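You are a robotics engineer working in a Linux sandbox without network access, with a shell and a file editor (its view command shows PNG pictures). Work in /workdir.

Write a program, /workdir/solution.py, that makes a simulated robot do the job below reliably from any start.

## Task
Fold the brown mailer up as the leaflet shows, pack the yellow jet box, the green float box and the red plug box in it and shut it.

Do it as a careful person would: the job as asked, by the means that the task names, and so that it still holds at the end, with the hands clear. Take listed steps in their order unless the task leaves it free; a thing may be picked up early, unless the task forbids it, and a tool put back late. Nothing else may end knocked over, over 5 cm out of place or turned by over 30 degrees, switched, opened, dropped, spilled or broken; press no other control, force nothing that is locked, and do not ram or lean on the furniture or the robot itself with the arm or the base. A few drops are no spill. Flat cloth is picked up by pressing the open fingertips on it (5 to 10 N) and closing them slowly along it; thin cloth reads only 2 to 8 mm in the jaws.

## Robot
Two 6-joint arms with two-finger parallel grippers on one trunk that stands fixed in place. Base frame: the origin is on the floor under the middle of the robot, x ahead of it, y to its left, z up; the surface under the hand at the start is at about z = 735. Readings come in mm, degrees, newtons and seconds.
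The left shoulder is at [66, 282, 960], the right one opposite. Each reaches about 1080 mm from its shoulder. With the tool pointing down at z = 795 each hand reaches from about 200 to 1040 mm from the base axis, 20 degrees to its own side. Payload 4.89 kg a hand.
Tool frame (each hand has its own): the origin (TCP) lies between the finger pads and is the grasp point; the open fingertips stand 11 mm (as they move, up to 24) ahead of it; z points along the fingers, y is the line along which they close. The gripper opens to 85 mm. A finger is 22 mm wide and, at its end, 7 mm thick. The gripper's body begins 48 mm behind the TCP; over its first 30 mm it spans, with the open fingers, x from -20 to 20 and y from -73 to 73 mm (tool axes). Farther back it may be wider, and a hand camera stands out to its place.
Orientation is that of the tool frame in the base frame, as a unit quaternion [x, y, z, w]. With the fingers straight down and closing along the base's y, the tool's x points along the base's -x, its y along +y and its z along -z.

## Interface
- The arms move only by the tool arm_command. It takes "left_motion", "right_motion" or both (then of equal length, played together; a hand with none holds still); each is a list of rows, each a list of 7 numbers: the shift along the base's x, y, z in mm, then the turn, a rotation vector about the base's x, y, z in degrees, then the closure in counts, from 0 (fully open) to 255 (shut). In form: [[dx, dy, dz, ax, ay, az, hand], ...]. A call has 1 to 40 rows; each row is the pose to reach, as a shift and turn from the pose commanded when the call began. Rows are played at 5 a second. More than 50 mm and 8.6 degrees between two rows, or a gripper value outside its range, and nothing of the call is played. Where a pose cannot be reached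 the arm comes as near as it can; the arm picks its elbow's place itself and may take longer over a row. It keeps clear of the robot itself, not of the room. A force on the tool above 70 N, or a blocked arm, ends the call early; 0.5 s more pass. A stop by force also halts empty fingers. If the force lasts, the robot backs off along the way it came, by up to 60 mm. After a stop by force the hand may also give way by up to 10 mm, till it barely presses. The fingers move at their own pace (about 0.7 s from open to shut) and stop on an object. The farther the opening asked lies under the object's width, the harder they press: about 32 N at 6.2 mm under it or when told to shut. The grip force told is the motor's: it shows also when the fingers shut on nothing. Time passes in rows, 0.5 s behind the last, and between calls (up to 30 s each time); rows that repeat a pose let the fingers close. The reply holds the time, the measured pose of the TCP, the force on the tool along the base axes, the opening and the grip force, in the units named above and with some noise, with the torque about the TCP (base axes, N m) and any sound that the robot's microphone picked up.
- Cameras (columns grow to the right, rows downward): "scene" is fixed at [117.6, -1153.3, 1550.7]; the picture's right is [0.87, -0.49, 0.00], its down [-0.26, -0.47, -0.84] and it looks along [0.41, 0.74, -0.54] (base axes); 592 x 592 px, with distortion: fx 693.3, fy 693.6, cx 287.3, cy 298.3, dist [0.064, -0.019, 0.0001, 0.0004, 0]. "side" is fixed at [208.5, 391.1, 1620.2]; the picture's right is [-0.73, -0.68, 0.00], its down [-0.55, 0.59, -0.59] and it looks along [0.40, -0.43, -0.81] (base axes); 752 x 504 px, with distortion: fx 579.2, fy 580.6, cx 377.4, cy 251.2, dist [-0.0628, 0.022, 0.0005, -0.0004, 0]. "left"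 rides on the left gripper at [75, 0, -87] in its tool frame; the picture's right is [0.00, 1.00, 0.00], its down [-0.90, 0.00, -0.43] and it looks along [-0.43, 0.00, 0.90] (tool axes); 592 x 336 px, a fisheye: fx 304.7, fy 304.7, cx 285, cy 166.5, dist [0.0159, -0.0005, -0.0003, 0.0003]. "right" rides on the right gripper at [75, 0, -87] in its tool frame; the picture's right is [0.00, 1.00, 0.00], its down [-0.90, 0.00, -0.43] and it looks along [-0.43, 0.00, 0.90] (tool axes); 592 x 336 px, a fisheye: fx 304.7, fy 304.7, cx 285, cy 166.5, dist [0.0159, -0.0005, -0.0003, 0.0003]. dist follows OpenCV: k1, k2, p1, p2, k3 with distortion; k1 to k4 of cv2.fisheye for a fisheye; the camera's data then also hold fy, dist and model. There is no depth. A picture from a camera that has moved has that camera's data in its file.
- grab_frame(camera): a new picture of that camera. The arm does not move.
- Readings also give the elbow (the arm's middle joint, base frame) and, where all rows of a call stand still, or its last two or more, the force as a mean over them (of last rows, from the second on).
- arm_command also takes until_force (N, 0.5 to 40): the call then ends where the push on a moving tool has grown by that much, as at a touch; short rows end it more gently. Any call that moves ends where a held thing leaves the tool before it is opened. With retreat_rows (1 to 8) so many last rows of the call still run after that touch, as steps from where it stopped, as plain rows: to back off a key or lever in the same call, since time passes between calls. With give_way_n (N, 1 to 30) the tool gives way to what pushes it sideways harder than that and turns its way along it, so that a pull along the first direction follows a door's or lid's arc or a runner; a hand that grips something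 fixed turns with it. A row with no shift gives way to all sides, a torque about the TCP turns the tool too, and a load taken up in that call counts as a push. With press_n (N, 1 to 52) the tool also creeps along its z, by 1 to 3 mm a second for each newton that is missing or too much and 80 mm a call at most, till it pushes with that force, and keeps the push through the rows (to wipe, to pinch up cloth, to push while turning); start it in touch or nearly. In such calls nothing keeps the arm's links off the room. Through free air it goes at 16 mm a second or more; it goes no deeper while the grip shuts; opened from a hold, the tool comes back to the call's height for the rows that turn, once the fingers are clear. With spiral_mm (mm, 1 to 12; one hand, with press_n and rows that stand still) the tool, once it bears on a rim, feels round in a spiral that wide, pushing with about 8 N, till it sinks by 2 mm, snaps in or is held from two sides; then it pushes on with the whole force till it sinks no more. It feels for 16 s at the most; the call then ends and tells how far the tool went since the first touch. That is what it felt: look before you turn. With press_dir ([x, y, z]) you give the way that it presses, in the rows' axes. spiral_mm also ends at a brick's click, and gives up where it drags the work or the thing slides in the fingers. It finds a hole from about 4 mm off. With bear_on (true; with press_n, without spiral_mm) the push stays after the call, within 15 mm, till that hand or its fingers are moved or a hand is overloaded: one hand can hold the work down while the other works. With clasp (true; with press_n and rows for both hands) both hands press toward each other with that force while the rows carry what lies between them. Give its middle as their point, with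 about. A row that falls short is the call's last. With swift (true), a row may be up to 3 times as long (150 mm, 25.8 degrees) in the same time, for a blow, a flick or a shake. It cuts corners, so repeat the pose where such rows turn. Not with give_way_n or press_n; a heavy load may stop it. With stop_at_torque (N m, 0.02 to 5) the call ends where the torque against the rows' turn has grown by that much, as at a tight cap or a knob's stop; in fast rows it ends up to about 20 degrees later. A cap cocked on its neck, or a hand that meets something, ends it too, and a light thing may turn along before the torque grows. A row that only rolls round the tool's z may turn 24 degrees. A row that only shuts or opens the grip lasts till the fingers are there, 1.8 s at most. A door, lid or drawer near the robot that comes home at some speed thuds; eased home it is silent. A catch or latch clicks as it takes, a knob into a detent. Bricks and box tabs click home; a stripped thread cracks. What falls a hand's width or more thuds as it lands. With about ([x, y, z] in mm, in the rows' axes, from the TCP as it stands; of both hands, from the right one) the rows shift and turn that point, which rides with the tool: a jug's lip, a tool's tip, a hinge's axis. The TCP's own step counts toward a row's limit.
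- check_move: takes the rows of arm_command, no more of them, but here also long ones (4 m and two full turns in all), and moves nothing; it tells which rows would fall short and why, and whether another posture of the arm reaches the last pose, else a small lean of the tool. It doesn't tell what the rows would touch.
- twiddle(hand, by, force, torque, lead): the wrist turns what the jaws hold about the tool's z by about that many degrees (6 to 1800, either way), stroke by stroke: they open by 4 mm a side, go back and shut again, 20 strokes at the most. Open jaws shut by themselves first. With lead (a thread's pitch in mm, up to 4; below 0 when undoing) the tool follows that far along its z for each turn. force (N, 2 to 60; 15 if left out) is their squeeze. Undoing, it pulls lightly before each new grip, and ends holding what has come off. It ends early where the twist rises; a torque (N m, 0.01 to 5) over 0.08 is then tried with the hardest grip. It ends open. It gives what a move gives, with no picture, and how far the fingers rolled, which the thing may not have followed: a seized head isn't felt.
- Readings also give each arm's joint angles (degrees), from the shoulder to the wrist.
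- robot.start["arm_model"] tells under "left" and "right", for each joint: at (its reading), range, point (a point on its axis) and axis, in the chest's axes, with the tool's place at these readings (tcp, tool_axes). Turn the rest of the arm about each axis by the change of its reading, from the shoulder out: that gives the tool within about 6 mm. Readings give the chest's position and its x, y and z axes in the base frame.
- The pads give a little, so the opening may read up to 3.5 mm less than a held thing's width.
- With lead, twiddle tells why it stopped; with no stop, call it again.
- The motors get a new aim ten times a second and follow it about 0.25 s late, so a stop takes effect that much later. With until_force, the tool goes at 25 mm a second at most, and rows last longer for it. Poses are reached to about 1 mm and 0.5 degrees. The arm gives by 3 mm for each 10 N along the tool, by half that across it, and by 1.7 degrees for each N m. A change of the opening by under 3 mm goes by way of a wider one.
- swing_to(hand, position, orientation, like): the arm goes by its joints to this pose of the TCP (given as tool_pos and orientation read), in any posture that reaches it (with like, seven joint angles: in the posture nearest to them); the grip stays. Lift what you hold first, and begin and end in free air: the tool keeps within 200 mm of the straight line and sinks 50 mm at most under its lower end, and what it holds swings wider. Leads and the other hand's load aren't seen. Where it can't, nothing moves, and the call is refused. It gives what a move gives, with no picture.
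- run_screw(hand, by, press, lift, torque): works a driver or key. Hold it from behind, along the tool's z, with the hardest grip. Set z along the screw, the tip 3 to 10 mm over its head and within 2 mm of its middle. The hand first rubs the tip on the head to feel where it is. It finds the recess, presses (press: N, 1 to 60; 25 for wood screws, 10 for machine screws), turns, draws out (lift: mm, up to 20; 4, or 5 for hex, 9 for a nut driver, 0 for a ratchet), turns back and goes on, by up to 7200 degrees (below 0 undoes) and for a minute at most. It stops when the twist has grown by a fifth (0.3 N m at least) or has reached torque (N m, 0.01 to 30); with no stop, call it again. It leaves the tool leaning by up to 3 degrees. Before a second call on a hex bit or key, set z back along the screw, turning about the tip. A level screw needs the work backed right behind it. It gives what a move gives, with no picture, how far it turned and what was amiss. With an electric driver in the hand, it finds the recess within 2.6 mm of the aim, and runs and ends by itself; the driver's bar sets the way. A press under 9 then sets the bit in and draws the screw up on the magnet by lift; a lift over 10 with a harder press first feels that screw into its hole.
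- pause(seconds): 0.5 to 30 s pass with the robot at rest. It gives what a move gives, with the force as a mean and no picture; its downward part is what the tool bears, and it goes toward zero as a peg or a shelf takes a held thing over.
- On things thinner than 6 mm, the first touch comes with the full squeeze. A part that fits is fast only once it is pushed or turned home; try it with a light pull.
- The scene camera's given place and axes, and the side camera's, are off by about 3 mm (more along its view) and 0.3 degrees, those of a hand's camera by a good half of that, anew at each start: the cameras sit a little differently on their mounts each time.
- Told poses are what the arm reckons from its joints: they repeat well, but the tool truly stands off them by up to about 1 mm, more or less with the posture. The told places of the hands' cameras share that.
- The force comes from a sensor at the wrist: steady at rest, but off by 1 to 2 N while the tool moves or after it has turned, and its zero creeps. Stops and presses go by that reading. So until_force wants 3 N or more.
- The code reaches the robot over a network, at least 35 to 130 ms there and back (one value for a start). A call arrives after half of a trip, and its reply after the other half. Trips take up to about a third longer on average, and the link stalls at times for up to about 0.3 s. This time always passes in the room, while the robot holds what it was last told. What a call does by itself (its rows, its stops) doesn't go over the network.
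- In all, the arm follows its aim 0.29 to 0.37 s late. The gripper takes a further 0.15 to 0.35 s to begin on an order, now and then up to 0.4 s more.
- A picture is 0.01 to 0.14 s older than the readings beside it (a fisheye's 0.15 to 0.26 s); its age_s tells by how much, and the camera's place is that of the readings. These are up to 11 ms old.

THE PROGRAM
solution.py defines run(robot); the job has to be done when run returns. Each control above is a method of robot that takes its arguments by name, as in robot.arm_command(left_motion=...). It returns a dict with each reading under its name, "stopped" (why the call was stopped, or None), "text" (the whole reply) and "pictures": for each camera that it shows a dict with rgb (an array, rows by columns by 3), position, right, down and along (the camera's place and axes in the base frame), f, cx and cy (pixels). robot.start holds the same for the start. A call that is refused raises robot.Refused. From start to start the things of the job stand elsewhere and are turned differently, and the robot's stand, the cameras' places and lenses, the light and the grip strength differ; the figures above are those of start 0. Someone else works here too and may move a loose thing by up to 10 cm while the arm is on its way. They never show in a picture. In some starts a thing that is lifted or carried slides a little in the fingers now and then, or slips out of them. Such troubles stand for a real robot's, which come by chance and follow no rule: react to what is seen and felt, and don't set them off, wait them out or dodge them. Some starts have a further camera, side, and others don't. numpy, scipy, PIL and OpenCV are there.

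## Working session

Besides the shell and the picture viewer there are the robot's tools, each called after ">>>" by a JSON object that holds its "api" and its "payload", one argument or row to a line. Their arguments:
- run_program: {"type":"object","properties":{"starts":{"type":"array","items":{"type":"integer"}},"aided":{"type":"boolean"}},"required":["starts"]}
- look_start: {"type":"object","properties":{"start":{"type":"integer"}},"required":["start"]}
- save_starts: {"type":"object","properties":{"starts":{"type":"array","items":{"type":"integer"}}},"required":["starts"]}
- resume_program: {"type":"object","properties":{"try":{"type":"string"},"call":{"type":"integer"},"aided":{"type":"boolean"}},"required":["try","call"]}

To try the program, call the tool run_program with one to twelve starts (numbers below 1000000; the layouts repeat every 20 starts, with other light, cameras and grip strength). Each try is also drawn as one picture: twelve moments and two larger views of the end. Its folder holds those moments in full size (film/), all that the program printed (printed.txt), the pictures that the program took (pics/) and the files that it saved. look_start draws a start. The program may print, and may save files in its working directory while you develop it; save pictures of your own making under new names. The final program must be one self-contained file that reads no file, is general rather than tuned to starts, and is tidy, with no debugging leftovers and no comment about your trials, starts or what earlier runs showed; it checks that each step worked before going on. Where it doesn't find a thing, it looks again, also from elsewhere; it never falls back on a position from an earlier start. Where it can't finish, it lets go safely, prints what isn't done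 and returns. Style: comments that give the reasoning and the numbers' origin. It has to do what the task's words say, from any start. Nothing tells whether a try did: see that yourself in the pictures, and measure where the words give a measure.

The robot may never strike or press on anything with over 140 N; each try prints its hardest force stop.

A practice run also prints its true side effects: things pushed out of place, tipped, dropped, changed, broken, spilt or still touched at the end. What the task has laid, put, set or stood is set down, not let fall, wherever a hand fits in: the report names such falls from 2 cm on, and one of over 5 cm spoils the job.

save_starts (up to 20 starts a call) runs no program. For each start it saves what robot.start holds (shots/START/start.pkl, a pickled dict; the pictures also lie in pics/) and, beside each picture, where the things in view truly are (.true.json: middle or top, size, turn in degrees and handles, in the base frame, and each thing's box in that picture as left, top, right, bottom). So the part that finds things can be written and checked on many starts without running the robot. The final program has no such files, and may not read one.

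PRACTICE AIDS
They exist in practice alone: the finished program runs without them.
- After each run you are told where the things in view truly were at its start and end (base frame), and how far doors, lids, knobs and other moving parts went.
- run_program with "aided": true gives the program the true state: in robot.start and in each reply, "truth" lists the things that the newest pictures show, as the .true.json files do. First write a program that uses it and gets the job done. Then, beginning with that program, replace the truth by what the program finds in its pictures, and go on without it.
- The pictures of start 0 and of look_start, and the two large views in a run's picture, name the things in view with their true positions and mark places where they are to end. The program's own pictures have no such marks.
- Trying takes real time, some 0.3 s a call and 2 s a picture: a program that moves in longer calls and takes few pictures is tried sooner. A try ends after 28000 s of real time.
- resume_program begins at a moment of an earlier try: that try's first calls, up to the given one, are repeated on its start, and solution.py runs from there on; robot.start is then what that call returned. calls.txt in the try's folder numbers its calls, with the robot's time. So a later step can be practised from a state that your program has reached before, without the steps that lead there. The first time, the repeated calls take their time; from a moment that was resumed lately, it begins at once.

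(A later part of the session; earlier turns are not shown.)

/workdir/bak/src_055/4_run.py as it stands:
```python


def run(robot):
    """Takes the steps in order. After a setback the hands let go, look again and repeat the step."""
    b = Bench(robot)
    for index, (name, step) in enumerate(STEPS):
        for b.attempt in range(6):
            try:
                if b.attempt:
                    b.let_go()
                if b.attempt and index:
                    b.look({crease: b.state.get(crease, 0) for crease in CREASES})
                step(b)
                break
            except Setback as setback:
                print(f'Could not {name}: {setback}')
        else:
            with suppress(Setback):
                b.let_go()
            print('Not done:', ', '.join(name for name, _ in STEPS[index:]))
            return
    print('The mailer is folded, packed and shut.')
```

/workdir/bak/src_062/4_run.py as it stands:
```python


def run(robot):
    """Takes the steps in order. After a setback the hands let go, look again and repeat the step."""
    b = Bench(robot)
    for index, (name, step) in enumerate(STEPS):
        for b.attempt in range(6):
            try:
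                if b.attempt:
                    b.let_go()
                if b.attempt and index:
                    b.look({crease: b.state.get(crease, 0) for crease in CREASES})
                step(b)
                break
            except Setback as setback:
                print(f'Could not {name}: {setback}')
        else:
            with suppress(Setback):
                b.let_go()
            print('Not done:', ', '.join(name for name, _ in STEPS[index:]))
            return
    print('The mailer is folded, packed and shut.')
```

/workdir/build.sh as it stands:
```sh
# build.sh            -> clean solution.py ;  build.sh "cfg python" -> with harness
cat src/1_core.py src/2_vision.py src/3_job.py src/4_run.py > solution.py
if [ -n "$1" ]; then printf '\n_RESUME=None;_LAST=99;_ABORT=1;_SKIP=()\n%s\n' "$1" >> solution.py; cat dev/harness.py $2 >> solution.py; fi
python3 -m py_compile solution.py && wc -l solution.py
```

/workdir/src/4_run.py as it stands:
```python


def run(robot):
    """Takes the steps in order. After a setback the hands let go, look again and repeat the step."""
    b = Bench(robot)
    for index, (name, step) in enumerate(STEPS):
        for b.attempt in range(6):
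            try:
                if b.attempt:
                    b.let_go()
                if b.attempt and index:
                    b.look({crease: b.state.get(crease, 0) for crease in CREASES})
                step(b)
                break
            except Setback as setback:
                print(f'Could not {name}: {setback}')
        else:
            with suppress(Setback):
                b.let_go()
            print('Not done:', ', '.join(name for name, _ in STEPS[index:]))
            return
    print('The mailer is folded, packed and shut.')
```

>>> {"api": "resume_program", "payload": {
  "try": "062_start5016",
  "call": 156,
  "aided": true
}}

```text
start 5016: the program ran to its end; ended at 342 s after 8 calls; force stops 0; side effects: parts mailer front is still touched; parts mailer left inner is still touched; picture: runs/063_start5016/film.png
truly, at the start (base frame, mm): brown mailer middle [649.0, 125.0, 736.0], turned -82.0 degrees; yellow jet box middle [675.0, 502.0, 743.0], turned 157.0 degrees; brown mailer inside top [653.0, 125.0, 738.0], turned -82.0 degrees; green float box middle [550.0, 420.0, 747.0], turned -153.0 degrees; red plug box middle [565.0, -117.0, 746.0], turned -165.0 degrees; brown mailer right wall top middle [670.0, -31.0, 736.0], turned to 0.0 degrees (shut 90.0, open 0.0); brown mailer right inner wall middle [675.0, -65.0, 736.0], turned to 0.0 degrees (shut 90.0, open 0.0); brown mailer right outer wall middle [665.0, 5.0, 736.0], turned to -0.0 degrees (shut 90.0, open 0.0); brown mailer right front ear middle [579.0, 6.0, 736.0], turned to -0.0 degrees (shut 90.0, open 0.0); brown mailer right back ear middle [748.0, 29.0, 736.0], turned to 0.0 degrees (shut 90.0, open 0.0); brown mailer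 front wall middle [564.0, 113.0, 736.0], turned to 0.0 degrees (shut 90.0, open 0.0); brown mailer back wall middle [735.0, 137.0, 736.0], turned to -0.0 degrees (shut 90.0, open 0.0); brown mailer right lid wing middle [833.0, 48.0, 736.0], turned to 0.0 degrees (shut 90.0, open 0.0); brown mailer left inner wall middle [623.0, 315.0, 736.0], turned to 0.0 degrees (shut 90.0, open 0.0); mailer leaflet middle [845.0, -286.0, 868.0], turned -88.0 degrees; brown mailer lid middle [819.0, 148.0, 736.0], turned to -0.0 degrees (shut 90.0, open 0.0)
truly, at the end (base frame, mm): brown mailer middle [571.0, 153.0, 736.0], turned -85.0 degrees; yellow jet box middle [675.0, 502.0, 743.0], turned 157.0 degrees; brown mailer inside top [575.0, 154.0, 738.0], turned -85.0 degrees; green float box middle [555.0, 525.0, 747.0], turned 180.0 degrees; red plug box middle [556.0, -225.0, 746.0], turned -180.0 degrees; brown mailer left inner wall middle [558.0, 299.0, 815.0], turned to 22.7 degrees (shut 90.0, open 0.0); brown mailer right front ear middle [548.0, 66.0, 768.0], turned to 89.5 degrees (shut 90.0, open 0.0); brown mailer left wall top middle [559.0, 294.0, 780.0], turned to 22.0 degrees (shut 90.0, open 0.0); brown mailer front wall middle [517.0, 149.0, 769.0], turned to 90.2 degrees (shut 90.0, open 0.0); brown mailer right wall top middle [578.0, 68.0, 801.0], turned to 92.9 degrees (shut 90.0, open 0.0); brown mailer right inner wall middle [578.0, 72.0, 769.0], turned to 86.4 degrees (shut 90.0, open 0.0); brown mailer right outer wall middle [578.0, 65.0, 769.0], turned to 89.6 degrees (shut 90.0, open 0.0); brown mailer left outer wall middle [561.0, 267.0, 757.0], turned to 38.5 degrees (shut 90.0, open 0.0); brown mailer right back ear middle [611.0, 71.0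, 770.0], turned to 89.4 degrees (shut 90.0, open 0.0); brown mailer left lid wing middle [626.0, 259.0, 854.0], turned to 0.4 degrees (shut 90.0, open 0.0); brown mailer left back ear middle [596.0, 242.0, 770.0], turned to 86.3 degrees (shut 90.0, open 0.0)
truly, parts that move: brown mailer right wall top turns from 90 (shut) to 0 (open) degrees: 0 at the start, -0.8 to 93.2 on the way, 92.9 at the end; brown mailer right inner wall turns from 90 (shut) to 0 (open) degrees: 0 at the start, 0 to 109.6 on the way, 86.4 at the end; brown mailer right outer wall turns from 90 (shut) to 0 (open) degrees: -0 at the start, -0 to 90.4 on the way, 89.6 at the end; brown mailer right front ear turns from 90 (shut) to 0 (open) degrees: -0 at the start, -69.7 to 161.8 on the way, 89.5 at the end; brown mailer right back ear turns from 90 (shut) to 0 (open) degrees: 0 at the start, -70 to 151.9 on the way, 89.4 at the end; brown mailer front wall turns from 90 (shut) to 0 (open) degrees: 0 at the start, 0 to 160.8 on the way, 90.2 at the end; brown mailer back wall turns from 90 (shut) to 0 (open) degrees: -0 at the start, -0 to 160.7 on the way, 84.9 at the end; brown mailer right lid wing turns from 90 (shut) to 0 (open) degrees: 0 at the start, 0 to 0.1 on the way, 0.1 at the end
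```

```bash
cd /workdir && cut -c1-200 $(ls -d runs/* | tail -1)/log.txt
```

```text
STEP 8 lock the left side wall try 0 call 190 real 570
191 hold_front_w+3 t=328 |r[-54,-48,42] e[0.0,-0.3,-0.5] F[2,3,-6] o29.9 F=90 B=85
192 pinch_card+2 t=330 |r[-54,-48,42] e[0.2,-0.4,-0.0] F[1,3,-7] o2.9 y=154
193 hold_front_w+6 t=331 |r[-53,-48,42] e[0.5,-0.3,3.6] F[0,2,3] o2.9 
194 roll_side_wa+22 t=333 |l[3,236,-1] e[-0.2,0.0,0.1] F[0,1,-1] o0.0 
195 roll_side_wa+23 t=334 |l[4,227,0] e[0.8,2.0,0.6] F[-1,8,0] o0.0 y=153
196 roll_side_wa+24 t=337 |l[4,197,55] e[0.7,1.0,1.4] F[-1,5,4] o0.0 y=152 Li=30 Lt=27
197 roll_side_wa+25 t=339 |l[2,236,25] e[-0.6,-0.1,-0.4] F[-1,1,0] o0.0 y=153 Li=11 Lt=10
198 roll_side_wa+27 t=342 |l[3,160,69] e[0.3,-0.1,0.5] F[0,3,0] o29.9 x=571 Li=23 Lt=22 Lo=38
```

```bash
cd /workdir && sh build.sh && cmp solution.py bak/solution_062.py && echo SAME; wc -l solution.py; awk 'length>118' solution.py | head; grep -c "_RESUME\|_DROP\|truth" solution.py; ls; ls runs 2>/dev/null | tail -20
```

```text
1300 solution.py
SAME
1300 solution.py
0
__pycache__
bak
build.sh
cam.py
cmpcol.py
dev
dry.py
dry2.py
dry3.py
ed.py
ends.py
fake.py
inside.py
kin.py
last.sh
mkresume.py
mont.py
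off.py
pics
pk.sh
runs
seq.py
seqall.py
shots
solution.py
src
start0
sw.sh
t1.py
tr.py
v
vt1.py
055_start4015
056_start4004
057_start4015
058_start40
059_start40
060_start40
061_start40
062_start4004
062_start5002
062_start5004
062_start5005
062_start5007
062_start5008
062_start5009
062_start5014
062_start5016
062_start5017
062_start5018
062_start5019
063_start5016
```

```bash
cd /workdir && sed -n 1,420p solution.py
```

```text
"""Fold the brown mailer, pack the three small boxes in it and shut it.

The order is the leaflet's: back and front wall up, the four ears in, the side walls
up and rolled over till their tabs click, then (once packed) wings, tuck and lid.
One hand always holds the card while the other folds, because the blank weighs far
less than its creases push back. A hinged model of the blank is fitted to the hand
cameras' pictures before each step, to aim it, and after it, to check it.

Units are mm, degrees and N. The mailer's own frame has its origin on the table under
the middle of its base: u points to the lid, v to the left, w up. Waypoints are given
in that frame. Those that touch the card follow from the blank's dimensions and the
swing of its panels; those between leave room for the gripper, whose shut fingertips
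are 22 x 14 mm and whose body, 48 mm behind the TCP, is 40 x 146 mm.
"""
import re
from collections import namedtuple
from contextlib import suppress
from functools import partial
from itertools import takewhile

import cv2
import numpy as np
from scipy import ndimage
from scipy.spatial.transform import Rotation

LEFT, RIGHT = HANDS = 'left', 'right'
SIGN = {LEFT: 1, RIGHT: -1}
OTHER = {LEFT: RIGHT, RIGHT: LEFT}
U, V, W = np.eye(3)
TABLE_Z = 735.0     # from the robot's description
OPEN = 85.0


class Setback(Exception):
    """A step did not work out; the message says what was seen or felt."""


# ---------------------------------------------------------------- geometry

def sin(degrees):
    return np.sin(np.radians(degrees))


def cos(degrees):
    return np.cos(np.radians(degrees))


def wrap(degrees, period=360):
    """The equivalent angle that is nearest to zero."""
    return (degrees + period / 2) % period - period / 2


def turn(axis, degrees):
    return Rotation.from_rotvec(np.asarray(axis, float) * degrees, degrees=True).as_matrix()


def turn_between(start, end):
    return Rotation.from_matrix(end @ start.T).as_rotvec(degrees=True)


def tool(side=0, fwd=0, yaw=0):
    """Tool axes: fingers down and closing along v, turned by yaw, the wrist then leaning
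    to the left by side and toward the robot by fwd."""
    return turn(V, -fwd) @ turn(U, -side) @ turn(W, yaw) @ np.diag([-1.0, 1.0, -1.0])


def tip_ahead(gap):
    """How far the fingertips stand ahead of the TCP: they swing on 57.5 mm links, from
    11 mm when open to 24 mm when shut."""
    return np.sqrt(57.5 ** 2 - (gap / 2 - 5.6) ** 2) - 33.2


def tip_reach(axes, direction):
    """How far the corner of the shut fingertips (22 x 14 mm) stands out in a direction."""
    return 11 * abs(direction @ axes[:, 0]) + 7 * abs(direction @ axes[:, 1])


# The blank, measured in rectified hand-camera pictures. It hinges about its mid-plane.
CARD = 3.0
HALF = CARD / 2
BASE_U, BASE_V, WALL, LID, TUCK = 54.0, 88.2, 65.0, 104.5, 58.8
EAR_V, WING_V, RIDGE_V = 85.2, 77.3, 156.6      # creases of ears and wings, middle of a wall top
RIM = 68.0                                      # height of the folded walls
Panel = namedtuple('Panel', 'parent hinge axis outline')


def blank_panels():
    """The flat blank's panels, parents first; a positive angle folds toward the shut box."""
    def both_sides(points):
        return points + [(u, -v) for u, v in reversed(points)]

    panels = {
        'base': Panel(None, None, None, both_sides([(-54, 88.2), (54, 88.2)])),
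        'front': Panel('base', (-54, 0), V, both_sides(
            [(-54, 85.2), (-119.2, 85.2), (-119.2, 10.5), (-110, 5)])),
        'back': Panel('base', (54, 0), -V, both_sides([(54, 85.2), (119, 85.2)])),
        'lid': Panel('back', (119, 0), -V, both_sides([(119, 77.3), (223.5, 77.3)])),
        'tuck': Panel('lid', (223.5, 0), -V, both_sides(
            [(223.5, 72.5), (258, 72.5), (275, 65), (282.3, 48)]))}
    ear = [(57.3, 85.2), (117, 85.2), (115.5, 110), (101.4, 134.7), (61, 134.7), (57.3, 131)]
    wing = [(122, 77.3), (217, 77.3), (197.5, 133), (166, 133), (150, 122), (136, 110),
            (129, 99.5), (124, 89)]
    for side, s in SIGN.items():
        for name, parent, outline in (
                ('front ear', 'front', [(-u, v) for u, v in ear]),
                ('back ear', 'back', ear),
                ('wing', 'lid', wing),
                ('outer', 'base', [(-55.3, 88.2), (55.3, 88.2), (55.3, 153.2), (-55.3, 153.2)]),
                ('top', f'{side} outer', [(-51, 153.2), (51, 153.2), (51, 160), (-51, 160)]),
                ('inner', f'{side} top', [(-51, 160), (51, 160), (48, 223), (38.5, 223), (38.5, 226),
                                          (18.5, 226), (18.5, 223), (-18.5, 223), (-18.5, 226),
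                                          (-38.5, 226), (-38.5, 223), (-48, 223)])):
            panels[f'{side} {name}'] = Panel(parent, (0, s * outline[0][1]), s * U,
                                             [(u, s * v) for u, v in outline])
    return panels


def along_outline(outline, step):
    """Points about `step` apart round a polygon, and the direction of the edge at each."""
    corners = np.c_[outline, np.zeros(len(outline))]
    points, directions = [], []
    for a, b in zip(corners, np.roll(corners, -1, axis=0)):
        length = np.linalg.norm(b - a)
        count = int(np.ceil(length / step))
        points += list(np.linspace(a, b, count, endpoint=False))
        directions += [(b - a) / length] * count
    return np.array(points), np.array(directions)


PANELS = blank_panels()
CREASES = list(PANELS)[1:]      # each is named after the panel that hangs on it
EDGES = {name: along_outline(panel.outline, 6) for name, panel in PANELS.items()}
EDGE_PANEL = np.concatenate([[name] * len(points) for name, (points, _) in EDGES.items()])


def to_base(state, points):
    """Mailer frame to base frame. A state holds x, y, yaw and each crease's angle."""
    return np.asarray(points, float) @ turn(W, state['yaw']).T + [state['x'], state['y'], TABLE_Z]


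def card_edges(state):
    """For every edge point of the folded model, in the base frame: where it is on the outer
    face, where on the inner face, and the edge's direction."""
    placed, rows = {}, []
    for name, panel in PANELS.items():
        if panel.parent is None:
            axes, origin = turn(W, state['yaw']), to_base(state, [0, 0, 0])
        else:
            axes, origin = placed[panel.parent]
            fold, hinge = turn(panel.axis, state.get(name, 0)), np.array([*panel.hinge, HALF])
            axes, origin = axes @ fold, origin + axes @ (hinge - fold @ hinge)
        placed[name] = axes, origin
        points, directions = EDGES[name]
        outer = points @ axes.T + origin
        rows.append([outer, outer + CARD * axes[:, 2], directions @ axes.T])
    return np.concatenate(rows, axis=1)


# ---------------------------------------------------------------- motion

# A TCP pose with the fingers' opening; pace, if given, caps the mm per row on the way to it.
Pose = namedtuple('Pose', 'place axes gap pace', defaults=[None])


class Arms:
    """Plays paths of absolute poses and keeps track of the pose last commanded."""

    def __init__(self, robot):
        self.robot = robot
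        self.reply = robot.start
        self.aim = {hand: self.measured(hand) for hand in HANDS}
        self.clicks = 0

    def measured(self, hand):
        return Pose(np.array(self.reply[f'{hand}_tool_pos'], float),
                    Rotation.from_quat(self.reply[f'{hand}_orientation']).as_matrix(),
                    min(self.reply[f'{hand}_opening'], OPEN))

    def held_back(self, hand):
        """How far the tool stands off its aim. The arm gives about 0.4 mm per N, and unlike
        the force sensor this has no zero that drifts."""
        return self.measured(hand).place - self.aim[hand].place

    def settle(self, hand):
        """In free air a hand is within 1 mm of its aim; else track of the aim was lost in a stop."""
        if np.linalg.norm(self.held_back(hand)) > 1.2:
            self.aim[hand] = self.measured(hand)._replace(gap=self.aim[hand].gap)

    def _rows(self, paths, pace, swing):
        """Cuts the paths into rows, so that both hands pass their n-th poses together."""
        rows = {hand: [self.aim[hand]] for hand in paths}
        for index in range(max(map(len, paths.values()))):
            legs = {hand: (rows[hand][-1], path[min(index, len(path) - 1)])
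                    for hand, path in paths.items()}
            count = max(max(np.linalg.norm(b.place - a.place) / (b.pace or pace),
                            np.linalg.norm(turn_between(a.axes, b.axes)) / swing, 1)
                        for a, b in legs.values())
            for hand, (a, b) in legs.items():
                spin = turn_between(a.axes, b.axes)
                rows[hand] += [Pose(a.place + part * (b.place - a.place), turn(spin, part) @ a.axes, b.gap)
                               for part in np.linspace(0, 1, int(np.ceil(count)) + 1)[1:]]
        return {hand: hand_rows[1:] for hand, hand_rows in rows.items()}

    def _send(self, rows, options):
        """Plays the rows in one call and returns how many of them are done with. A row that is
        out of reach ends the call, and that hand's aim becomes the pose it got to."""
        motions = {f'{hand}_motion': [np.r_[row.place - self.aim[hand].place,
                                            turn_between(self.aim[hand].axes, row.axes),
                                            255 * (1 - np.clip(row.gap / OPEN, 0, 1))].tolist()
                                      for row in hand_rows] for hand, hand_rows in rows.items()}
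        try:
            self.reply = self.robot.arm_command(**motions, **options)
        except self.robot.Refused as refusal:
            raise Setback(f'a move was refused ({refusal})') from refusal
        text = self.reply['text']
        self.clicks += sum(line.count('click') for line in text.splitlines() if line.startswith('heard'))
        short = dict(re.findall(r'(left|right) hand out of reach.*?(\d+)', text))
        played = min(map(int, short.values()), default=max(map(len, rows.values())))
        self.aim.update({hand: hand_rows[played - 1] for hand, hand_rows in rows.items()})
        for hand in HANDS if self.reply['stopped'] else short:
            self.aim[hand] = self.measured(hand)._replace(gap=self.aim[hand].gap)
        return played

    def move(self, paths, pace=40, swing=8, dwell=0, laden=False, **options):
        """Runs {hand: pose or poses} at no more than pace mm and swing degrees a row, then stays
        for dwell rows; the robot allows 50 mm, 8.6 degrees and 40 rows a call. With until_force it
        returns whether it touched. Any other stop is a Setback, as is losing a load when laden."""
        rows = self._rows({hand: path if isinstance(path, list) else [path]
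                           for hand, path in paths.items()}, pace, swing)
        rows = {hand: hand_rows + hand_rows[-1:] * dwell for hand, hand_rows in rows.items()}
        for _ in range(25):
            before = dict(self.aim)
            done = self._send({hand: hand_rows[:40] for hand, hand_rows in rows.items()}, options)
            stop = self.reply['stopped'] or ''
            if 'left the tool' in stop and not laden:
                # Card that gives way between the fingers is reported so too. Go on from the nearest
                # row (a radian counting as 200 mm) and restore the holding hand's press.
                count = max(map(len, rows.values()))
                rows = {hand: rows.get(hand, [before[hand]] * count) for hand in HANDS}
                done = np.argmin(np.sum([[np.linalg.norm(row.place - self.aim[hand].place)
                                          + 200 * np.linalg.norm(row.axes - self.aim[hand].axes)
                                          for row in rows[hand][:40]] for hand in HANDS], axis=0))
            elif 'force' in stop and 'until_force' in options:
                return True
            elif stop:
                raise Setback(stop)
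            rows = {hand: hand_rows[done:] for hand, hand_rows in rows.items()}
            if not any(rows.values()):
                return False
            rows = self._rows(rows, 45, 8.3)
        raise Setback('a move kept being cut short')


# ---------------------------------------------------------------- vision

YELLOW, GREEN, RED = 'yellow jet box', 'green float box', 'red plug box'
ITEMS = {YELLOW: (70, 45, 17), GREEN: (60, 50, 24), RED: (85, 22, 22)}      # length, width, height
# log(red / blue) over the table's own is about 0.5 on card and 0.1 on grey or white.
CARD_WARMTH = 0.28
# A plan of everything the arms can reach, in cells of 5 mm: rows run along x, columns along y.
CELL = 5.0
PLAN = np.stack(np.meshgrid(np.arange(150, 1200, CELL), np.arange(-900, 900, CELL), [TABLE_Z],
                            indexing='ij'), axis=-1)[:, :, 0]


def sample(image, pixels):
    """Bilinear values of an image at (column, row) pixels of any shape; 0 outside."""
    return ndimage.map_coordinates(image.astype(np.float32), [pixels[..., 1], pixels[..., 0]], order=1)


def plan_cells(points):
    """(column, row) in the plan of base-frame points."""
    return ((np.asarray(points)[..., :2] - PLAN[0, 0, :2]) / CELL)[..., ::-1]


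def largest_part(mask):
    labels, count = ndimage.label(mask)
    return labels == 1 + np.argmax(np.bincount(labels.ravel())[1:]) if count else mask


class View:
    """One picture with its camera, and its pixels sorted by colour."""

    def __init__(self, camera, picture, table_colour=None):
        self.camera, self.picture = camera, picture
        self.rgb = cv2.GaussianBlur(np.asarray(picture['rgb'], np.float32), (0, 0), 0.7)
        log = np.log(self.rgb + 4)
        colour = np.dstack([log[..., 0] - log[..., 1], log[..., 2] - log[..., 1], log.max(axis=2)])
        # Each camera has its own cast and gain, so colours count from the green table's.
        self.table_colour = self._table_colour(colour) if table_colour is None else table_colour
        red, blue, light = np.moveaxis(colour - self.table_colour, 2, 0)
        self.warmth = red - blue
        lit = light > -1.1                      # darker than that are the black hands
        self.table = lit & (abs(red) < 0.1) & (abs(blue) < 0.1)
        self.card = lit & (self.warmth > CARD_WARMTH) & (red < 0.55) & (blue > -0.5)
        self.mailer = largest_part(self.card)   # not its drawings on the leaflet
        self.white = (light > 0.25) & (red > 0.1) & (self.warmth < CARD_WARMTH)
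        self.backdrop = self.table | ((light > -0.4) & (self.warmth < CARD_WARMTH))
        # Each limit lies between the box's print and the card or table next to it in hue.
        self.item = {RED: lit & (red > 0.65) & (blue > -0.35),
                     YELLOW: lit & (blue < -0.55) & (red > 0.2) & (red < 0.6),
                     GREEN: lit & (red < -0.16) & (blue < -0.08)}

    def _table_colour(self, colour):
        """The commonest colour among the greener half of what lies ahead of the robot."""
        pixels = self.project(PLAN[(abs(PLAN[..., 0] - 680) < 200) & (abs(PLAN[..., 1]) < 500)])
        seen = np.stack([sample(colour[..., k], pixels) for k in range(3)], axis=1)
        seen = seen[seen[:, 2] > 4.2]                               # in the picture, and not the dark hands
        if len(seen) < 100:
            raise Setback(f'the {self.camera} camera does not show the table')
        seen = seen[seen[:, 1] < np.median(seen[:, 1]) + 0.12]      # not the bluish floor
        seen = seen[seen[:, 0] <= np.percentile(seen[:, 0], 5) + 0.1]
        return np.median(seen, axis=0)

    def project(self, points, state=None):
        """Pixels of base-frame points. A state may hold this camera's error on its mount."""
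        picture = self.picture
        mount = np.array([(state or {}).get((self.camera, k), 0.0) for k in range(6)])
        axes = np.array([picture['right'], picture['down'], picture['along']])
        local = ((points - np.array(picture['position'])) @ axes.T - mount[:3]) @ turn(mount[3:], 1)
        across, ahead = local[..., :2], local[..., 2:]
        radius = np.maximum(np.linalg.norm(across, axis=-1, keepdims=True), 1e-9)
        k = picture.get('dist', [0] * 5)
        if picture.get('model') == 'fisheye':
            r = np.arctan2(radius, ahead)
            bent = r * np.polyval([k[3], k[2], k[1], k[0], 1], r * r)
        else:   # the tangential terms stay under a fifth of a pixel
            r = radius / np.maximum(ahead, 1e-3)
            bent = r * np.polyval([k[4], k[1], k[0], 1], np.minimum(r * r, 1.5))
        return (across / radius * bent * [picture['f'], picture.get('fy', picture['f'])]
                + [picture['cx'], picture['cy']])

    def silhouette(self, outer, inner):
        """The model's mask, from the pixels of its edge points on either face."""
        mask = np.zeros(self.card.shape, np.uint8)
        for pixels in (outer, (outer + inner) / 2, inner):
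            for name in PANELS:
                cv2.fillPoly(mask, [np.round(pixels[EDGE_PANEL == name] * 8).astype(np.int32)], 1, shift=3)
        return cv2.morphologyEx(mask, cv2.MORPH_CLOSE, np.ones((3, 3), np.uint8))

    def match_outline(self, state, edges, reach):
        """Pairs the model's silhouette with the card's outline, up to `reach` pixels across it.
        Returns the faces and numbers of the paired edge points, their normals and pixels found."""
        outer, inner, ahead = self.project(np.array([edges[0], edges[1], edges[0] + edges[2]]), state)
        mask = self.silhouette(outer, inner)
        normal = (ahead - outer)[:, ::-1] * [1, -1]
        normal /= np.linalg.norm(normal, axis=1, keepdims=True) + 1e-9
        index, normal = np.tile(np.arange(len(outer)), 2), np.r_[normal, -normal]
        face = (np.sum((inner - outer)[index] * normal, axis=1) > 0).astype(int)
        start = np.array([outer, inner])[face, index]
        # An edge point is on the silhouette if there is model behind it and none beyond.
        behind, *beyond = (sample(mask, start + k * normal) for k in (-4, 2, 5))
        keep = (behind > 0.9) & (sum(beyond) < 0.3)
        face, index, normal, start = face[keep], index[keep], normal[keep], start[keep]

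        # The outline is where card gives way to backdrop, not to a finger or a small box.
        steps = np.arange(-reach - 2, reach + 4)
        line = start[:, None] + steps[:, None] * normal[:, None]
        over = sample(self.warmth, line) - CARD_WARMTH
        here, after = over[:, 2:-3], over[:, 3:-2]
        crossing = ((here > 0) & (after <= 0) & (sample(self.card, line)[:, :-5] > 0.9)
                    & (sample(self.backdrop, line)[:, 5:] > 0.9))
        offsets = np.where(crossing, steps[2:-3] + here / np.maximum(here - after, 1e-6), np.inf)
        offset = np.take_along_axis(offsets, abs(offsets).argmin(axis=1)[:, None], axis=1)
        keep = np.isfinite(offset[:, 0])
        return face[keep], index[keep], normal[keep], start[keep] + offset[keep] * normal[keep]

    def mismatch(self, state):
        """Pixels where the model and the picture plainly differ, and the model's pixels of card."""
        mask = self.silhouette(*self.project(card_edges(state)[:2], state))
        inside, outside = (cv2.distanceTransform(m, cv2.DIST_L2, 3) for m in (mask, 1 - mask))
        wrong = (self.table & (inside > 2)) | (self.mailer & (outside > 2) & (outside < 60))
        return wrong.sum(), (self.mailer & (inside > 0)).sum()


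def misfit(views, state):
    """The share of the mailer's picture area that the model gets wrong."""
    wrong, right = np.sum([view.mismatch(state) for view in views], axis=0)
    return (wrong + 1) / (wrong + right + 1)


def fit_outline(views, state, doubt, reaches=(24, 24, 12, 12, 6, 3, 3)):
    """Gauss-Newton fit of the model's silhouette to the views. `doubt` names the free entries
    of the state, each with how far off it may well be."""
    state, keys = dict(state), list(doubt)
    prior = np.array([state.get(key, 0.0) for key in keys], float)
    values, stiffness = prior.copy(), np.array([doubt[key] for key in keys], float) ** -2
    for reach in reaches:
        state.update(zip(keys, values))
        nudged = [state] + [{**state, key: state[key] + 0.05} for key in keys]
        edges = [card_edges(each) for each in nudged]
        errors = []
        for view in views:
            face, index, normal, found = view.match_outline(state, edges[0], reach)
            errors.append([np.sum((view.project(points[face, index], each) - found) * normal, axis=1)
                           for each, points in zip(nudged, edges)])
        errors = np.concatenate(errors, axis=1)
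        slopes = (errors[1:] - errors[0]) / 0.05
        weighted = slopes * 0.5 / (1 + (errors[0] / (reach / 4)) ** 2) ** 2     # outliers fade
        values -= np.linalg.solve(weighted @ slopes.T + np.diag(stiffness),
                                  weighted @ errors[0] + stiffness * (values - prior))
    state.update(zip(keys, values))
    return state


def fit_mailer(views, state, expected):
    """The mailer's pose and angles. Each crease in `expected` starts from that angle, unless
    another one plainly suits the pictures better. The tuck is always tried out too: at the end of
    three hinges and nearest to the cameras, it can move too far between looks to be followed."""
    def tried_out(guess):
        for crease in dict.fromkeys([*expected, 'tuck']):
            rival = min(({**guess, crease: angle} for angle in range(-30, 121, 15)), key=wrong)
            guess = rival if wrong(rival) < wrong(guess) - 0.004 else guess
        return guess

    wrong, start = partial(misfit, views), {**state, **expected}
    doubt = {'x': 10, 'y': 10, 'yaw': 5, **{crease: 5 for crease in CREASES}}
    state = fit_outline(views, start, doubt)
    if wrong(state) > 0.1:      # about one panel's area: a fold failed, or the mailer was moved up to 10 cm
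        moved = min(({**start, 'x': start['x'] + x, 'y': start['y'] + y, 'yaw': start['yaw'] + yaw}
```

```bash
cd /workdir && sed -n 420,860p solution.py
```

```text
        moved = min(({**start, 'x': start['x'] + x, 'y': start['y'] + y, 'yaw': start['yaw'] + yaw}
                     for x in range(-120, 121, 24) for y in range(-120, 121, 24) for yaw in (-18, 0, 18)),
                    key=wrong)
        state = min([state] + [fit_outline(views, guess, doubt) for guess in (tried_out(start), moved)],
                    key=wrong)
    state = fit_outline(views, tried_out(state), doubt, (12, 6, 3, 3))
    if wrong(state) > 0.2:
        raise Setback('the mailer does not look as it should')
    return state


def plan_votes(views, kind, height=0):
    """For each cell of the plan, how many views show `kind(view)` there at that height."""
    return sum(sample(kind(view), view.project(PLAN + height * W)) for view in views)


def footprint(state):
    """The cells of the plan that the mailer covers."""
    cells, mask = plan_cells(card_edges(state)[0]), np.zeros(PLAN.shape[:2], np.uint8)
    for name in PANELS:
        cv2.fillPoly(mask, [np.round(cells[EDGE_PANEL == name]).astype(np.int32)], 1)
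    return mask > 0


def find_blank(views):
    """The flat blank's rough pose anywhere on the table: card inside its outline, none round it."""
    card, table = plan_votes(views, lambda v: v.card), plan_votes(views, lambda v: v.table)
    evidence = ((card - table) / np.maximum(card + table, 1)).astype(np.float32)
    half, found = 64, []        # cells: the blank reaches 286 mm from its origin
    for yaw in range(-180, 180, 4):
        shape = footprint({'x': PLAN[half, 0, 0], 'y': PLAN[0, half, 1], 'yaw': yaw})
        shape = shape[:2 * half + 1, :2 * half + 1]
        score = cv2.filter2D(evidence, -1, 2.0 * shape - ndimage.binary_dilation(shape, iterations=5),
                             borderType=cv2.BORDER_CONSTANT)
        found.append((score.max(), *PLAN[np.unravel_index(score.argmax(), score.shape)][:2], yaw))
    return dict(zip(('x', 'y', 'yaw'), max(found)[1:]))


def find_table(views, state):
    """The table top's and the leaflet's cells in the plan. The leaflet stands where some view
    shows white paper and none shows the table."""
    bare = ndimage.binary_opening(plan_votes(views, lambda v: v.table) > 0.6, np.ones((3, 3)))
    blank = ndimage.binary_dilation(footprint(state), iterations=2)
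    bare &= largest_part(bare | blank)
    # The top is the rectangle of rows with over 200 mm of table in them and columns with over 60 mm.
    rows, columns = (np.flatnonzero(bare.sum(axis=axis) > least) for axis, least in ((1, 40), (0, 12)))
    if not len(rows) or not len(columns):
        raise Setback('the table top was not seen')
    table = np.zeros_like(bare)
    table[rows[0]:rows[-1] + 1, columns[0]:columns[-1] + 1] = True
    paper = ndimage.binary_closing(plan_votes(views, lambda v: v.white) > 0.6, np.ones((15, 15)))
    return table, largest_part(ndimage.binary_opening(table & paper & ~bare & ~blank, np.ones((9, 9))))


def spot_item(views, name, table):
    """Roughly where on the table a small box's colour is thickest, or None."""
    height = ITEMS[name][2]
    votes = ndimage.gaussian_filter(plan_votes(views, lambda v: v.item[name], 0.7 * height) * table, 4)
    return PLAN[np.unravel_index(votes.argmax(), votes.shape)][:2] if votes.max() > 0.15 else None


def fit_item(view, state, name, near):
    """(x, y, yaw) of a small box on the table within 45 mm of `near`, or None. Its top is a
    rectangle of known size, filled by its colour or by glare, with an edge on each side."""
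    *size, height = ITEMS[name]
    filled = np.maximum(view.item[name], 0.45 * view.white)

    def best_at(centre, yaw, span, step):
        along, across = (np.arange(-side / 2 - span, side / 2 + span, step) for side in size)
        axes, foot = turn(W, yaw), np.array([*centre, TABLE_Z])
        points = along[:, None, None] * axes[:, 0] + across[:, None] * axes[:, 1] + foot + height * W
        pixels = view.project(points, state).astype(np.float32)
        flat = np.log(cv2.remap(view.rgb, pixels, None, cv2.INTER_LINEAR, borderMode=cv2.BORDER_REPLICATE) + 10)
        camera = (view.picture['position'] - foot) @ axes
        fill = ndimage.uniform_filter(sample(filled, pixels), [int(side / step) for side in size])
        score = fill
        for axis in (0, 1):
            edge = np.minimum(np.linalg.norm(np.gradient(flat, axis=axis), axis=2) / step, 0.3)
            edge = ndimage.uniform_filter1d(edge, int(0.85 * size[1 - axis] / step), axis=1 - axis)
            for way in (-1, 1):     # on a side that faces the camera, the outline is its foot
                out = size[axis] / 2 + max(way * camera[axis] - size[axis] / 2, 0) * height / camera[2]
                score = score * np.sqrt(abs(ndimage.shift(edge, -np.eye(2)[axis] * way * out / step, order=1)))
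        best = np.unravel_index(score.argmax(), score.shape)
        return score[best], fill[best], *points[best][:2], yaw

    # A coarse search in steps of 5 degrees and 1.5 mm, then a fine one round its best.
    _, _, x, y, yaw = max(best_at(near, yaw, 60, 1.5) for yaw in range(-90, 90, 5))
    score, fill, *pose = max(best_at((x, y), yaw + more, 25, 0.6) for more in range(-4, 5))
    return np.array(pose) if fill > 0.3 and score > 0.002 else None

# ---------------------------------------------------------------- hands and eyes

SHUT_TIP = (0, 0, tip_ahead(0))
ABOVE_ALL = 300     # fingertips this high clear the leaflet (265) and the upright lid (230)


def frame(x, y, yaw=0):
    """A frame on the table, in the form of the mailer's state."""
    return {'x': x, 'y': y, 'yaw': yaw}


def pad(gap, side):
    """The end of the inner face of the finger on the tool's +y or -y side."""
    return 0, side * gap / 2, tip_ahead(gap)


class Bench:
    """The robot, and what it knows of the table, the mailer and the small boxes."""

    def __init__(self, robot):
        self.robot, self.arms = robot, Arms(robot)
        self.move = self.arms.move
        self.colours = {}                   # the table's colour in each hand's camera
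        self.state = {}                     # the mailer's pose and angles
        self.table = self.leaflet = None    # their cells in the plan
        self.spots = {}                     # roughly where each small box lies
        self.views = []                     # the latest look at the mailer
        self.holder = RIGHT                 # the hand that lets go last
        self.locked = set()                 # the side walls whose tabs have clicked
        self.packed = {}                    # v of each small box that has gone inside
        self.attempt = 0                    # of the current step

    def pose(self, point, axes, gap=0, at=SHUT_TIP, pace=None, within=None):
        """The pose with the tool's point `at` on a point of the mailer's frame, or of another."""
        within = within or self.state
        axes = turn(W, within['yaw']) @ axes
        return Pose(to_base(within, point) - axes @ at, axes, gap, pace)

    def lifted(self, hand, by, gap=None):
        """The hand's present aim, so much higher and perhaps with another opening."""
        aim = self.arms.aim[hand]
        return Pose(aim.place + by * W, aim.axes, aim.gap if gap is None else gap)

    def overhead(self, hand):
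        return self.lifted(hand, max(TABLE_Z + ABOVE_ALL + SHUT_TIP[2] - self.arms.aim[hand].place[2], 0))

    def home(self, hand):
        """Beside the mailer and clear of its flaps, with all of it in the hand's camera."""
        return self.pose([-10, SIGN[hand] * 195, 185], tool(SIGN[hand] * 18), OPEN)

    def near_hand(self):
        """It reaches beyond the mailer best, while the other has more room in front of it."""
        return LEFT if self.state['y'] > 0 else RIGHT

    def view(self, camera):
        view = View(camera, self.robot.grab_frame(camera=camera)['pictures'][camera], self.colours.get(camera))
        self.colours[camera] = view.table_colour
        return view

    def views_from(self, paths):
        """The hands' pictures from the ends of these paths; two rows let the picture catch up."""
        self.move(paths, dwell=2)
        for hand in paths:
            self.arms.settle(hand)
        return [self.view(hand) for hand in paths]

    def look(self, expected, poses=None):
        """Takes both hands home, or to these poses, and fits the model to what they see."""
        poses = poses or {hand: self.home(hand) for hand in HANDS}
        self.views = self.views_from(poses)
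        try:
            self.state = fit_mailer(self.views, self.state, expected)
        except Setback:     # from higher up the cameras take in more of the table
            self.views = self.views_from({hand: self.overhead(hand) for hand in HANDS})
            self.state = fit_mailer(self.views, self.state, expected)
            self.move(poses)

    def spot(self, name, views):
        """Notes where the views show a small box. False if they don't."""
        spot = spot_item(views, name, self.table)
        if spot is not None:
            self.spots[name] = spot
        return spot is not None

    def beside_mailer(self, name):
        """A small box's (u, v)."""
        return (self.spots[name] - [self.state['x'], self.state['y']]) @ turn(W, self.state['yaw'])[:2, :2]

    def require(self, crease, least, most):
        """The limits are the angles from which the next steps can still go on."""
        if not least <= self.state[crease] <= most:
            raise Setback(f'the {crease} crease stands at {self.state[crease]:.0f} degrees')

    def pinch_card(self, hand, what):
        """Shuts the fingers and makes sure that they hold one layer of the 3 mm card."""
        self.move({hand: self.lifted(hand, 0, 0)})
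        if not 1.5 < self.arms.measured(hand).gap < 5:
            raise Setback(f'the fingers measure {self.arms.measured(hand).gap:.1f} mm, not {what}')

    def let_go(self):
        """Frees the folding hand before the holding one, or a loaded flap would flick the blank away."""
        for hand in (OTHER[self.holder], self.holder):
            now = self.arms.measured(hand)
            if 15 < self.arms.aim[hand].gap < now.gap - 3:      # a held box is set down first
                self.move({hand: self.lifted(hand, TABLE_Z + 20 - now.place[2])}, pace=5, until_force=6)
            free = self.arms.measured(hand)._replace(gap=min(now.gap + 20, OPEN))
            self.move({hand: free}, dwell=2)
            with suppress(Setback):     # it may be at the end of its reach
                self.move({hand: free._replace(place=free.place - 60 * free.axes[:, 2])}, pace=15)
                self.move({hand: self.overhead(hand)})
        if self.state:
            square = {**self.state, 'yaw': 0}
            self.move({hand: self.pose([-10, s * 215, ABOVE_ALL], tool(), OPEN, within=square)
                       for hand, s in SIGN.items()})


def landing(b, point, axes, depth=12, gap=0, within=None):
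    """A path that sets the fingertips on flat card and aims `depth` into it. The arm gives
    3 mm for each 10 N; faster than 4 mm a row it would strike with over 70 N."""
    corner = tip_reach(axes, W) if gap == 0 else 11 * abs(axes[2, 0])
    return [b.pose([*point, CARD + corner + above], axes, gap, pad(gap, 0), pace, within)
            for above, pace in ((45, None), (14, None), (4, 6), (-depth, 4))]


# ---------------------------------------------------------------- the small boxes

def scan_table(b):
    """Pictures of the whole table from above, from farther out on each new attempt."""
    b.move({hand: b.overhead(hand) for hand in HANDS})
    return [view for x in (700, 450) for view in b.views_from(
        {hand: b.pose([x, s * (230 + 70 * (b.attempt % 3)), 370], tool(), OPEN, within=frame(0, 0))
         for hand, s in SIGN.items()})]


def aim_at_item(b, hand, name, gap):
    """Hovers over a small box, then turned with it and just above it, until two looks agree on its
    frame: it may be moved while the hand is on its way."""
    item, low = frame(*b.spots[name]), False
    for _ in range(6):
        hover = b.arms.aim[hand] if low else b.pose([0, 0, 130], tool(), OPEN, within=item)
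        view, = b.views_from({hand: hover})
        found = fit_item(view, b.state, name, b.spots[name]) if b.spot(name, [view]) else None
        if found is None:
            item, low = frame(*b.spots[name]), False
            continue
        moved = np.linalg.norm(found[:2] - [item['x'], item['y']])
        item = frame(*found[:2], item['yaw'] + wrap(found[2] - item['yaw'], 180))
        if low and moved < 8:
            return item
        b.move({hand: carrying(b, name, [0, 0, 70], item, gap)})
        low = not b.move({hand: carrying(b, name, [0, 0, 30], item, gap)}, pace=5, until_force=8)
    raise Setback(f'the {name} is not where it was last seen')


def carrying(b, name, point, within=None, gap=None, pace=None):
    """The pose that holds a small box by its top 16 mm, with the middle of its bottom at `point`.
    Asked to 5 mm under its width, the jaws press with about 20 N; their full squeeze can crush it."""
    _, width, height = ITEMS[name]
    return b.pose(point, tool(), gap or width - 5, (0, 0, tip_ahead(width) + max(4, height - 16)), pace, within)


def holds(b, hand, name):
    """The pads give, so a held box may read up to 3.5 mm narrower than it is."""
    return -3.5 < b.arms.measured(hand).gap - ITEMS[name][1] < 3


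def pick(b, hand, name):
    """Finds a small box on the table, grips it across its width and returns the frame where it lies."""
    gap = ITEMS[name][1] + 30
    item = aim_at_item(b, hand, name, gap)
    if b.move({hand: [carrying(b, name, [0, 0, w], item, gap) for w in (25, 0)]}, pace=5, until_force=8):
        raise Setback(f'the fingers met something on their way round the {name}')
    b.move({hand: carrying(b, name, [0, 0, 0], item)}, dwell=2)
    if not holds(b, hand, name):
        raise Setback(f'the fingers measure {b.arms.measured(hand).gap:.1f} mm, not the {name}')
    return item


def set_down(b, hand, name, point, within=None):
    """Lowers the held box till it bears at `point` and frees it. False if it bears so much
    higher that the lid would not shut over it."""
    if not holds(b, hand, name):
        raise Setback(f'the {name} slipped out of the fingers')
    rest = carrying(b, name, point, within)
    b.move({hand: rest._replace(place=rest.place - 3 * W)}, pace=4, laden=True, until_force=6)
    if b.arms.measured(hand).place[2] > rest.place[2] + WALL - point[2] - ITEMS[name][2]:
        return False
    b.move({hand: b.lifted(hand, 0, ITEMS[name][1] + 7)}, dwell=1)      # no wider than the mailer has room for
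    b.move({hand: b.lifted(hand, 90 - point[2])}, pace=25)
    return True


def hand_for(b, name):
    """The hand on a small box's side of the mailer."""
    return LEFT if b.spots[name][1] > b.state['y'] else RIGHT


def room_round(cells):
    """Each plan cell's distance from the nearest of these."""
    return CELL * ndimage.distance_transform_edt(~cells)


def park(b, name, room):
    """Moves a small box to the nearest place within easy reach that has room for it and for the
    open gripper, which stands out 73 mm. `room` is the distance from the blank's way."""
    hand = hand_for(b, name)
    reach = np.linalg.norm(PLAN[..., :2] - [66, SIGN[hand] * 282], axis=2)      # from the shoulder
    free = (room > 100) & (room_round(~b.table) > 85) & (room_round(b.leaflet) > 85) & (reach < 810)
    for other, spot in b.spots.items():
        free &= (other == name) | (np.linalg.norm(PLAN[..., :2] - spot, axis=2) > 115)
    if not free.any():
        raise Setback(f'there is no free place for the {name}')
    places = PLAN[free][:, :2]
    place = places[np.linalg.norm(places - b.spots[name], axis=1).argmin()]
    b.move({OTHER[hand]: b.pose([500, -SIGN[hand] * 280, ABOVE_ALL], tool(), OPEN, within=frame(0, 0)),
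            hand: b.pose([*b.spots[name], ABOVE_ALL], tool(), OPEN, within=frame(0, 0))})
    item = pick(b, hand, name)
    b.move({hand: [carrying(b, name, [0, 0, 35], within) for within in (item, frame(*place))]}, pace=25, laden=True)
    if not set_down(b, hand, name, [0, 0, 0], frame(*place)):
        raise Setback(f'something lies under the {name}')
    b.spots[name] = place
    b.move({hand: b.overhead(hand)})


# ---------------------------------------------------------------- laying the blank ready

MIDDLE = 45     # u of the middle of the smallest circle round the blank; its radius is 245


def survey(b):
    """Finds the blank, the table, the leaflet and the small boxes afresh."""
    b.colours.clear()
    views = scan_table(b)
    b.state = fit_outline(views, find_blank(views), frame(30, 30, 10))
    if misfit(views, b.state) > 0.15:
        raise Setback('the flat blank was not found')
    b.table, b.leaflet = find_table(views, b.state)
    for name in ITEMS:
        if not b.spot(name, views):
            raise Setback(f'the {name} was not found')


def drag_path(b):
    """Frames of the blank's middle on its way to the folding place: lid away from the robot, front
    wall over the table's edge, and a hand's room beside the leaflet. While it is still turned
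    it keeps farther from both, by its circle's radius."""
    table = PLAN[b.table]
    edge, beside = table[:, 0].min(), PLAN[b.leaflet][:, 1].max(initial=table[:, 1].mean() - 200)
    yaw = wrap(b.state['yaw'])
    # On a far table the work is kept nearer to its edge and to the left shoulder, within reach.
    inset = np.interp(edge, [380, 560], [102, 80])
    aside = np.clip(np.interp(edge, [420, 530], [-100, 120]) - beside, 225, 320)
    turning = [(edge + np.interp(abs(a), [0, 60], [MIDDLE + inset, 235]),
                beside + np.interp(abs(a), [0, 60], [aside, max(aside, 275)]), a)
               for a in np.linspace(yaw, 0, int(abs(yaw) / 3) + 2)]
    shifting = np.linspace([*to_base(b.state, MIDDLE * U)[:2], yaw], turning[0], 20, endpoint=False)
    return [frame(*row) for row in (*shifting, *turning)]


def blank_at(middle, aside=0):
    return frame(*to_base(middle, [-MIDDLE, aside, 0])[:2], middle['yaw'])


def drag(b, path):
    """Slides the blank along the path under two fingertips, one on the base and one on the lid.
    It follows by half to three quarters, so a stroke ends before a finger slips onto a crease."""
    yaw = path[0]['yaw']
    points = {hand: [(171 if (yaw > 0) == (hand == LEFT) else 0) - MIDDLE, s * 35 * cos(yaw), 0]
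              for hand, s in SIGN.items()}
    stroke = list(takewhile(lambda middle: all(
        np.linalg.norm(to_base(middle, point) - to_base(path[0], point)) < 80 for point in points.values()), path))
    presses = {hand: [landing(b, [0, 0], tool(s * 15, 8), 4,
                              within=frame(*to_base(middle, points[hand])[:2], (middle['yaw'] - yaw) / 2))
                      for middle in stroke] for hand, s in SIGN.items()}
    b.move({hand: presses[hand][0] for hand in HANDS})
    b.move({hand: [presses[hand][k][-1] for k in (len(stroke) * 3 // 4, -1)] for hand in HANDS}, pace=10, dwell=1)
    b.move({hand: b.lifted(hand, 40) for hand in HANDS}, pace=20)


def lay_ready(b):
    """Drags the blank to the folding place, first parking the small boxes that it would meet or
    that lie where the hands will work low, up to 45 mm beyond the side flaps. A box reaches 45 mm
    from its middle, which is known to about 20 mm."""
    survey(b)
    for _ in range(25):
        path = drag_path(b)
        if np.linalg.norm(to_base(path[0], 0 * U) - to_base(path[-1], 0 * U)) < 10 and abs(path[0]['yaw']) < 3:
            return calibrate(b)
        swept = [blank_at(middle) for middle in path] + [blank_at(path[-1], v) for v in (-45, 45)]
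        room = room_round(np.any([footprint(state) for state in swept], axis=0))
        in_the_way = [name for name, spot in b.spots.items() if sample(room, plan_cells([spot])) < 65]
        for name in in_the_way:
            park(b, name, room)
        if not in_the_way:
            drag(b, path)
        over = frame(*np.mean([[middle['x'], middle['y']] for middle in path], axis=0))
        views = b.views_from({hand: b.pose([-20, s * 140, ABOVE_ALL], tool(s * 5), OPEN, within=over)
                              for hand, s in SIGN.items()})
        b.state = fit_outline(views, find_blank(views), frame(30, 30, 10))
        for name in ITEMS:
            b.spot(name, views)
    raise Setback('the blank does not follow the fingers')


def calibrate(b):
    """Finds each hand camera's error on its mount (stated as about 1.5 mm and 0.2 degrees): it
    turns with the wrist, while the blank lies still."""
    views = [view for yaw, u, height in ((80, -20, 240), (-90, 20, 150)) for view in b.views_from(
        {hand: b.pose([u, s * 160, height], tool(s * 5, 0, s * yaw), OPEN) for hand, s in SIGN.items()})]
    views += b.views_from({hand: b.home(hand) for hand in HANDS})
    mounts = {(hand, k): 1.5 if k < 3 else 0.2 for hand in HANDS for k in range(6)}
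    b.state = fit_outline(views, b.state, {**frame(10, 10, 3), 'front': 2, **mounts})
    if max(misfit([view], b.state) for view in views) > 0.1:
        raise Setback('the blank did not lie still')


# ---------------------------------------------------------------- holding the mailer

def hold_side_flap(b):
    """Two spread fingertips on a flat side flap, out of the way of the walls' swing."""
    s = SIGN[b.holder]
    return landing(b, [0, s * 172], tool(s * 25, 0, -s * 90), gap=65)


def hold_front_wall(b, hand):
    """Pinches the standing front wall near its end and presses it onto the table with about 12 N."""
    s, b.holder = SIGN[hand], hand
    b.move({hand: [b.pose([-BASE_U, s * 48, w], tool(s * 12, 0, -s * 90), 30, pace=pace)
                   for w, pace in ((100, None), (42, 20))]})
    b.pinch_card(hand, 'the front wall')
    b.move({hand: b.lifted(hand, -4)}, pace=2)


def free_front_wall(b, hand):
    """Takes the press off first, then opens and rises over the wall."""
    for by, gap in ((4, 0), (0, 30), (55, 30)):
        b.move({hand: b.lifted(hand, by, gap)})


def hold_ridge(b, hand):
    """Two spread fingertips press a finished side wall down with about 20 N."""
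    s, b.holder = SIGN[hand], hand
    b.move({hand: [b.pose([-6, s * 84, w], tool(s * 22, 0, -s * 90), 55, (-11, 0, tip_ahead(55)), pace)
                   for w, pace in ((115, None), (RIM + 10, 20), (RIM - 7, 4))]})


def lift_spread(b, hand):
    """Spread fingertips leave while opening; else they would drag the card along."""
    b.move({hand: b.lifted(hand, 50, b.arms.aim[hand].gap + 12)}, pace=25)
```

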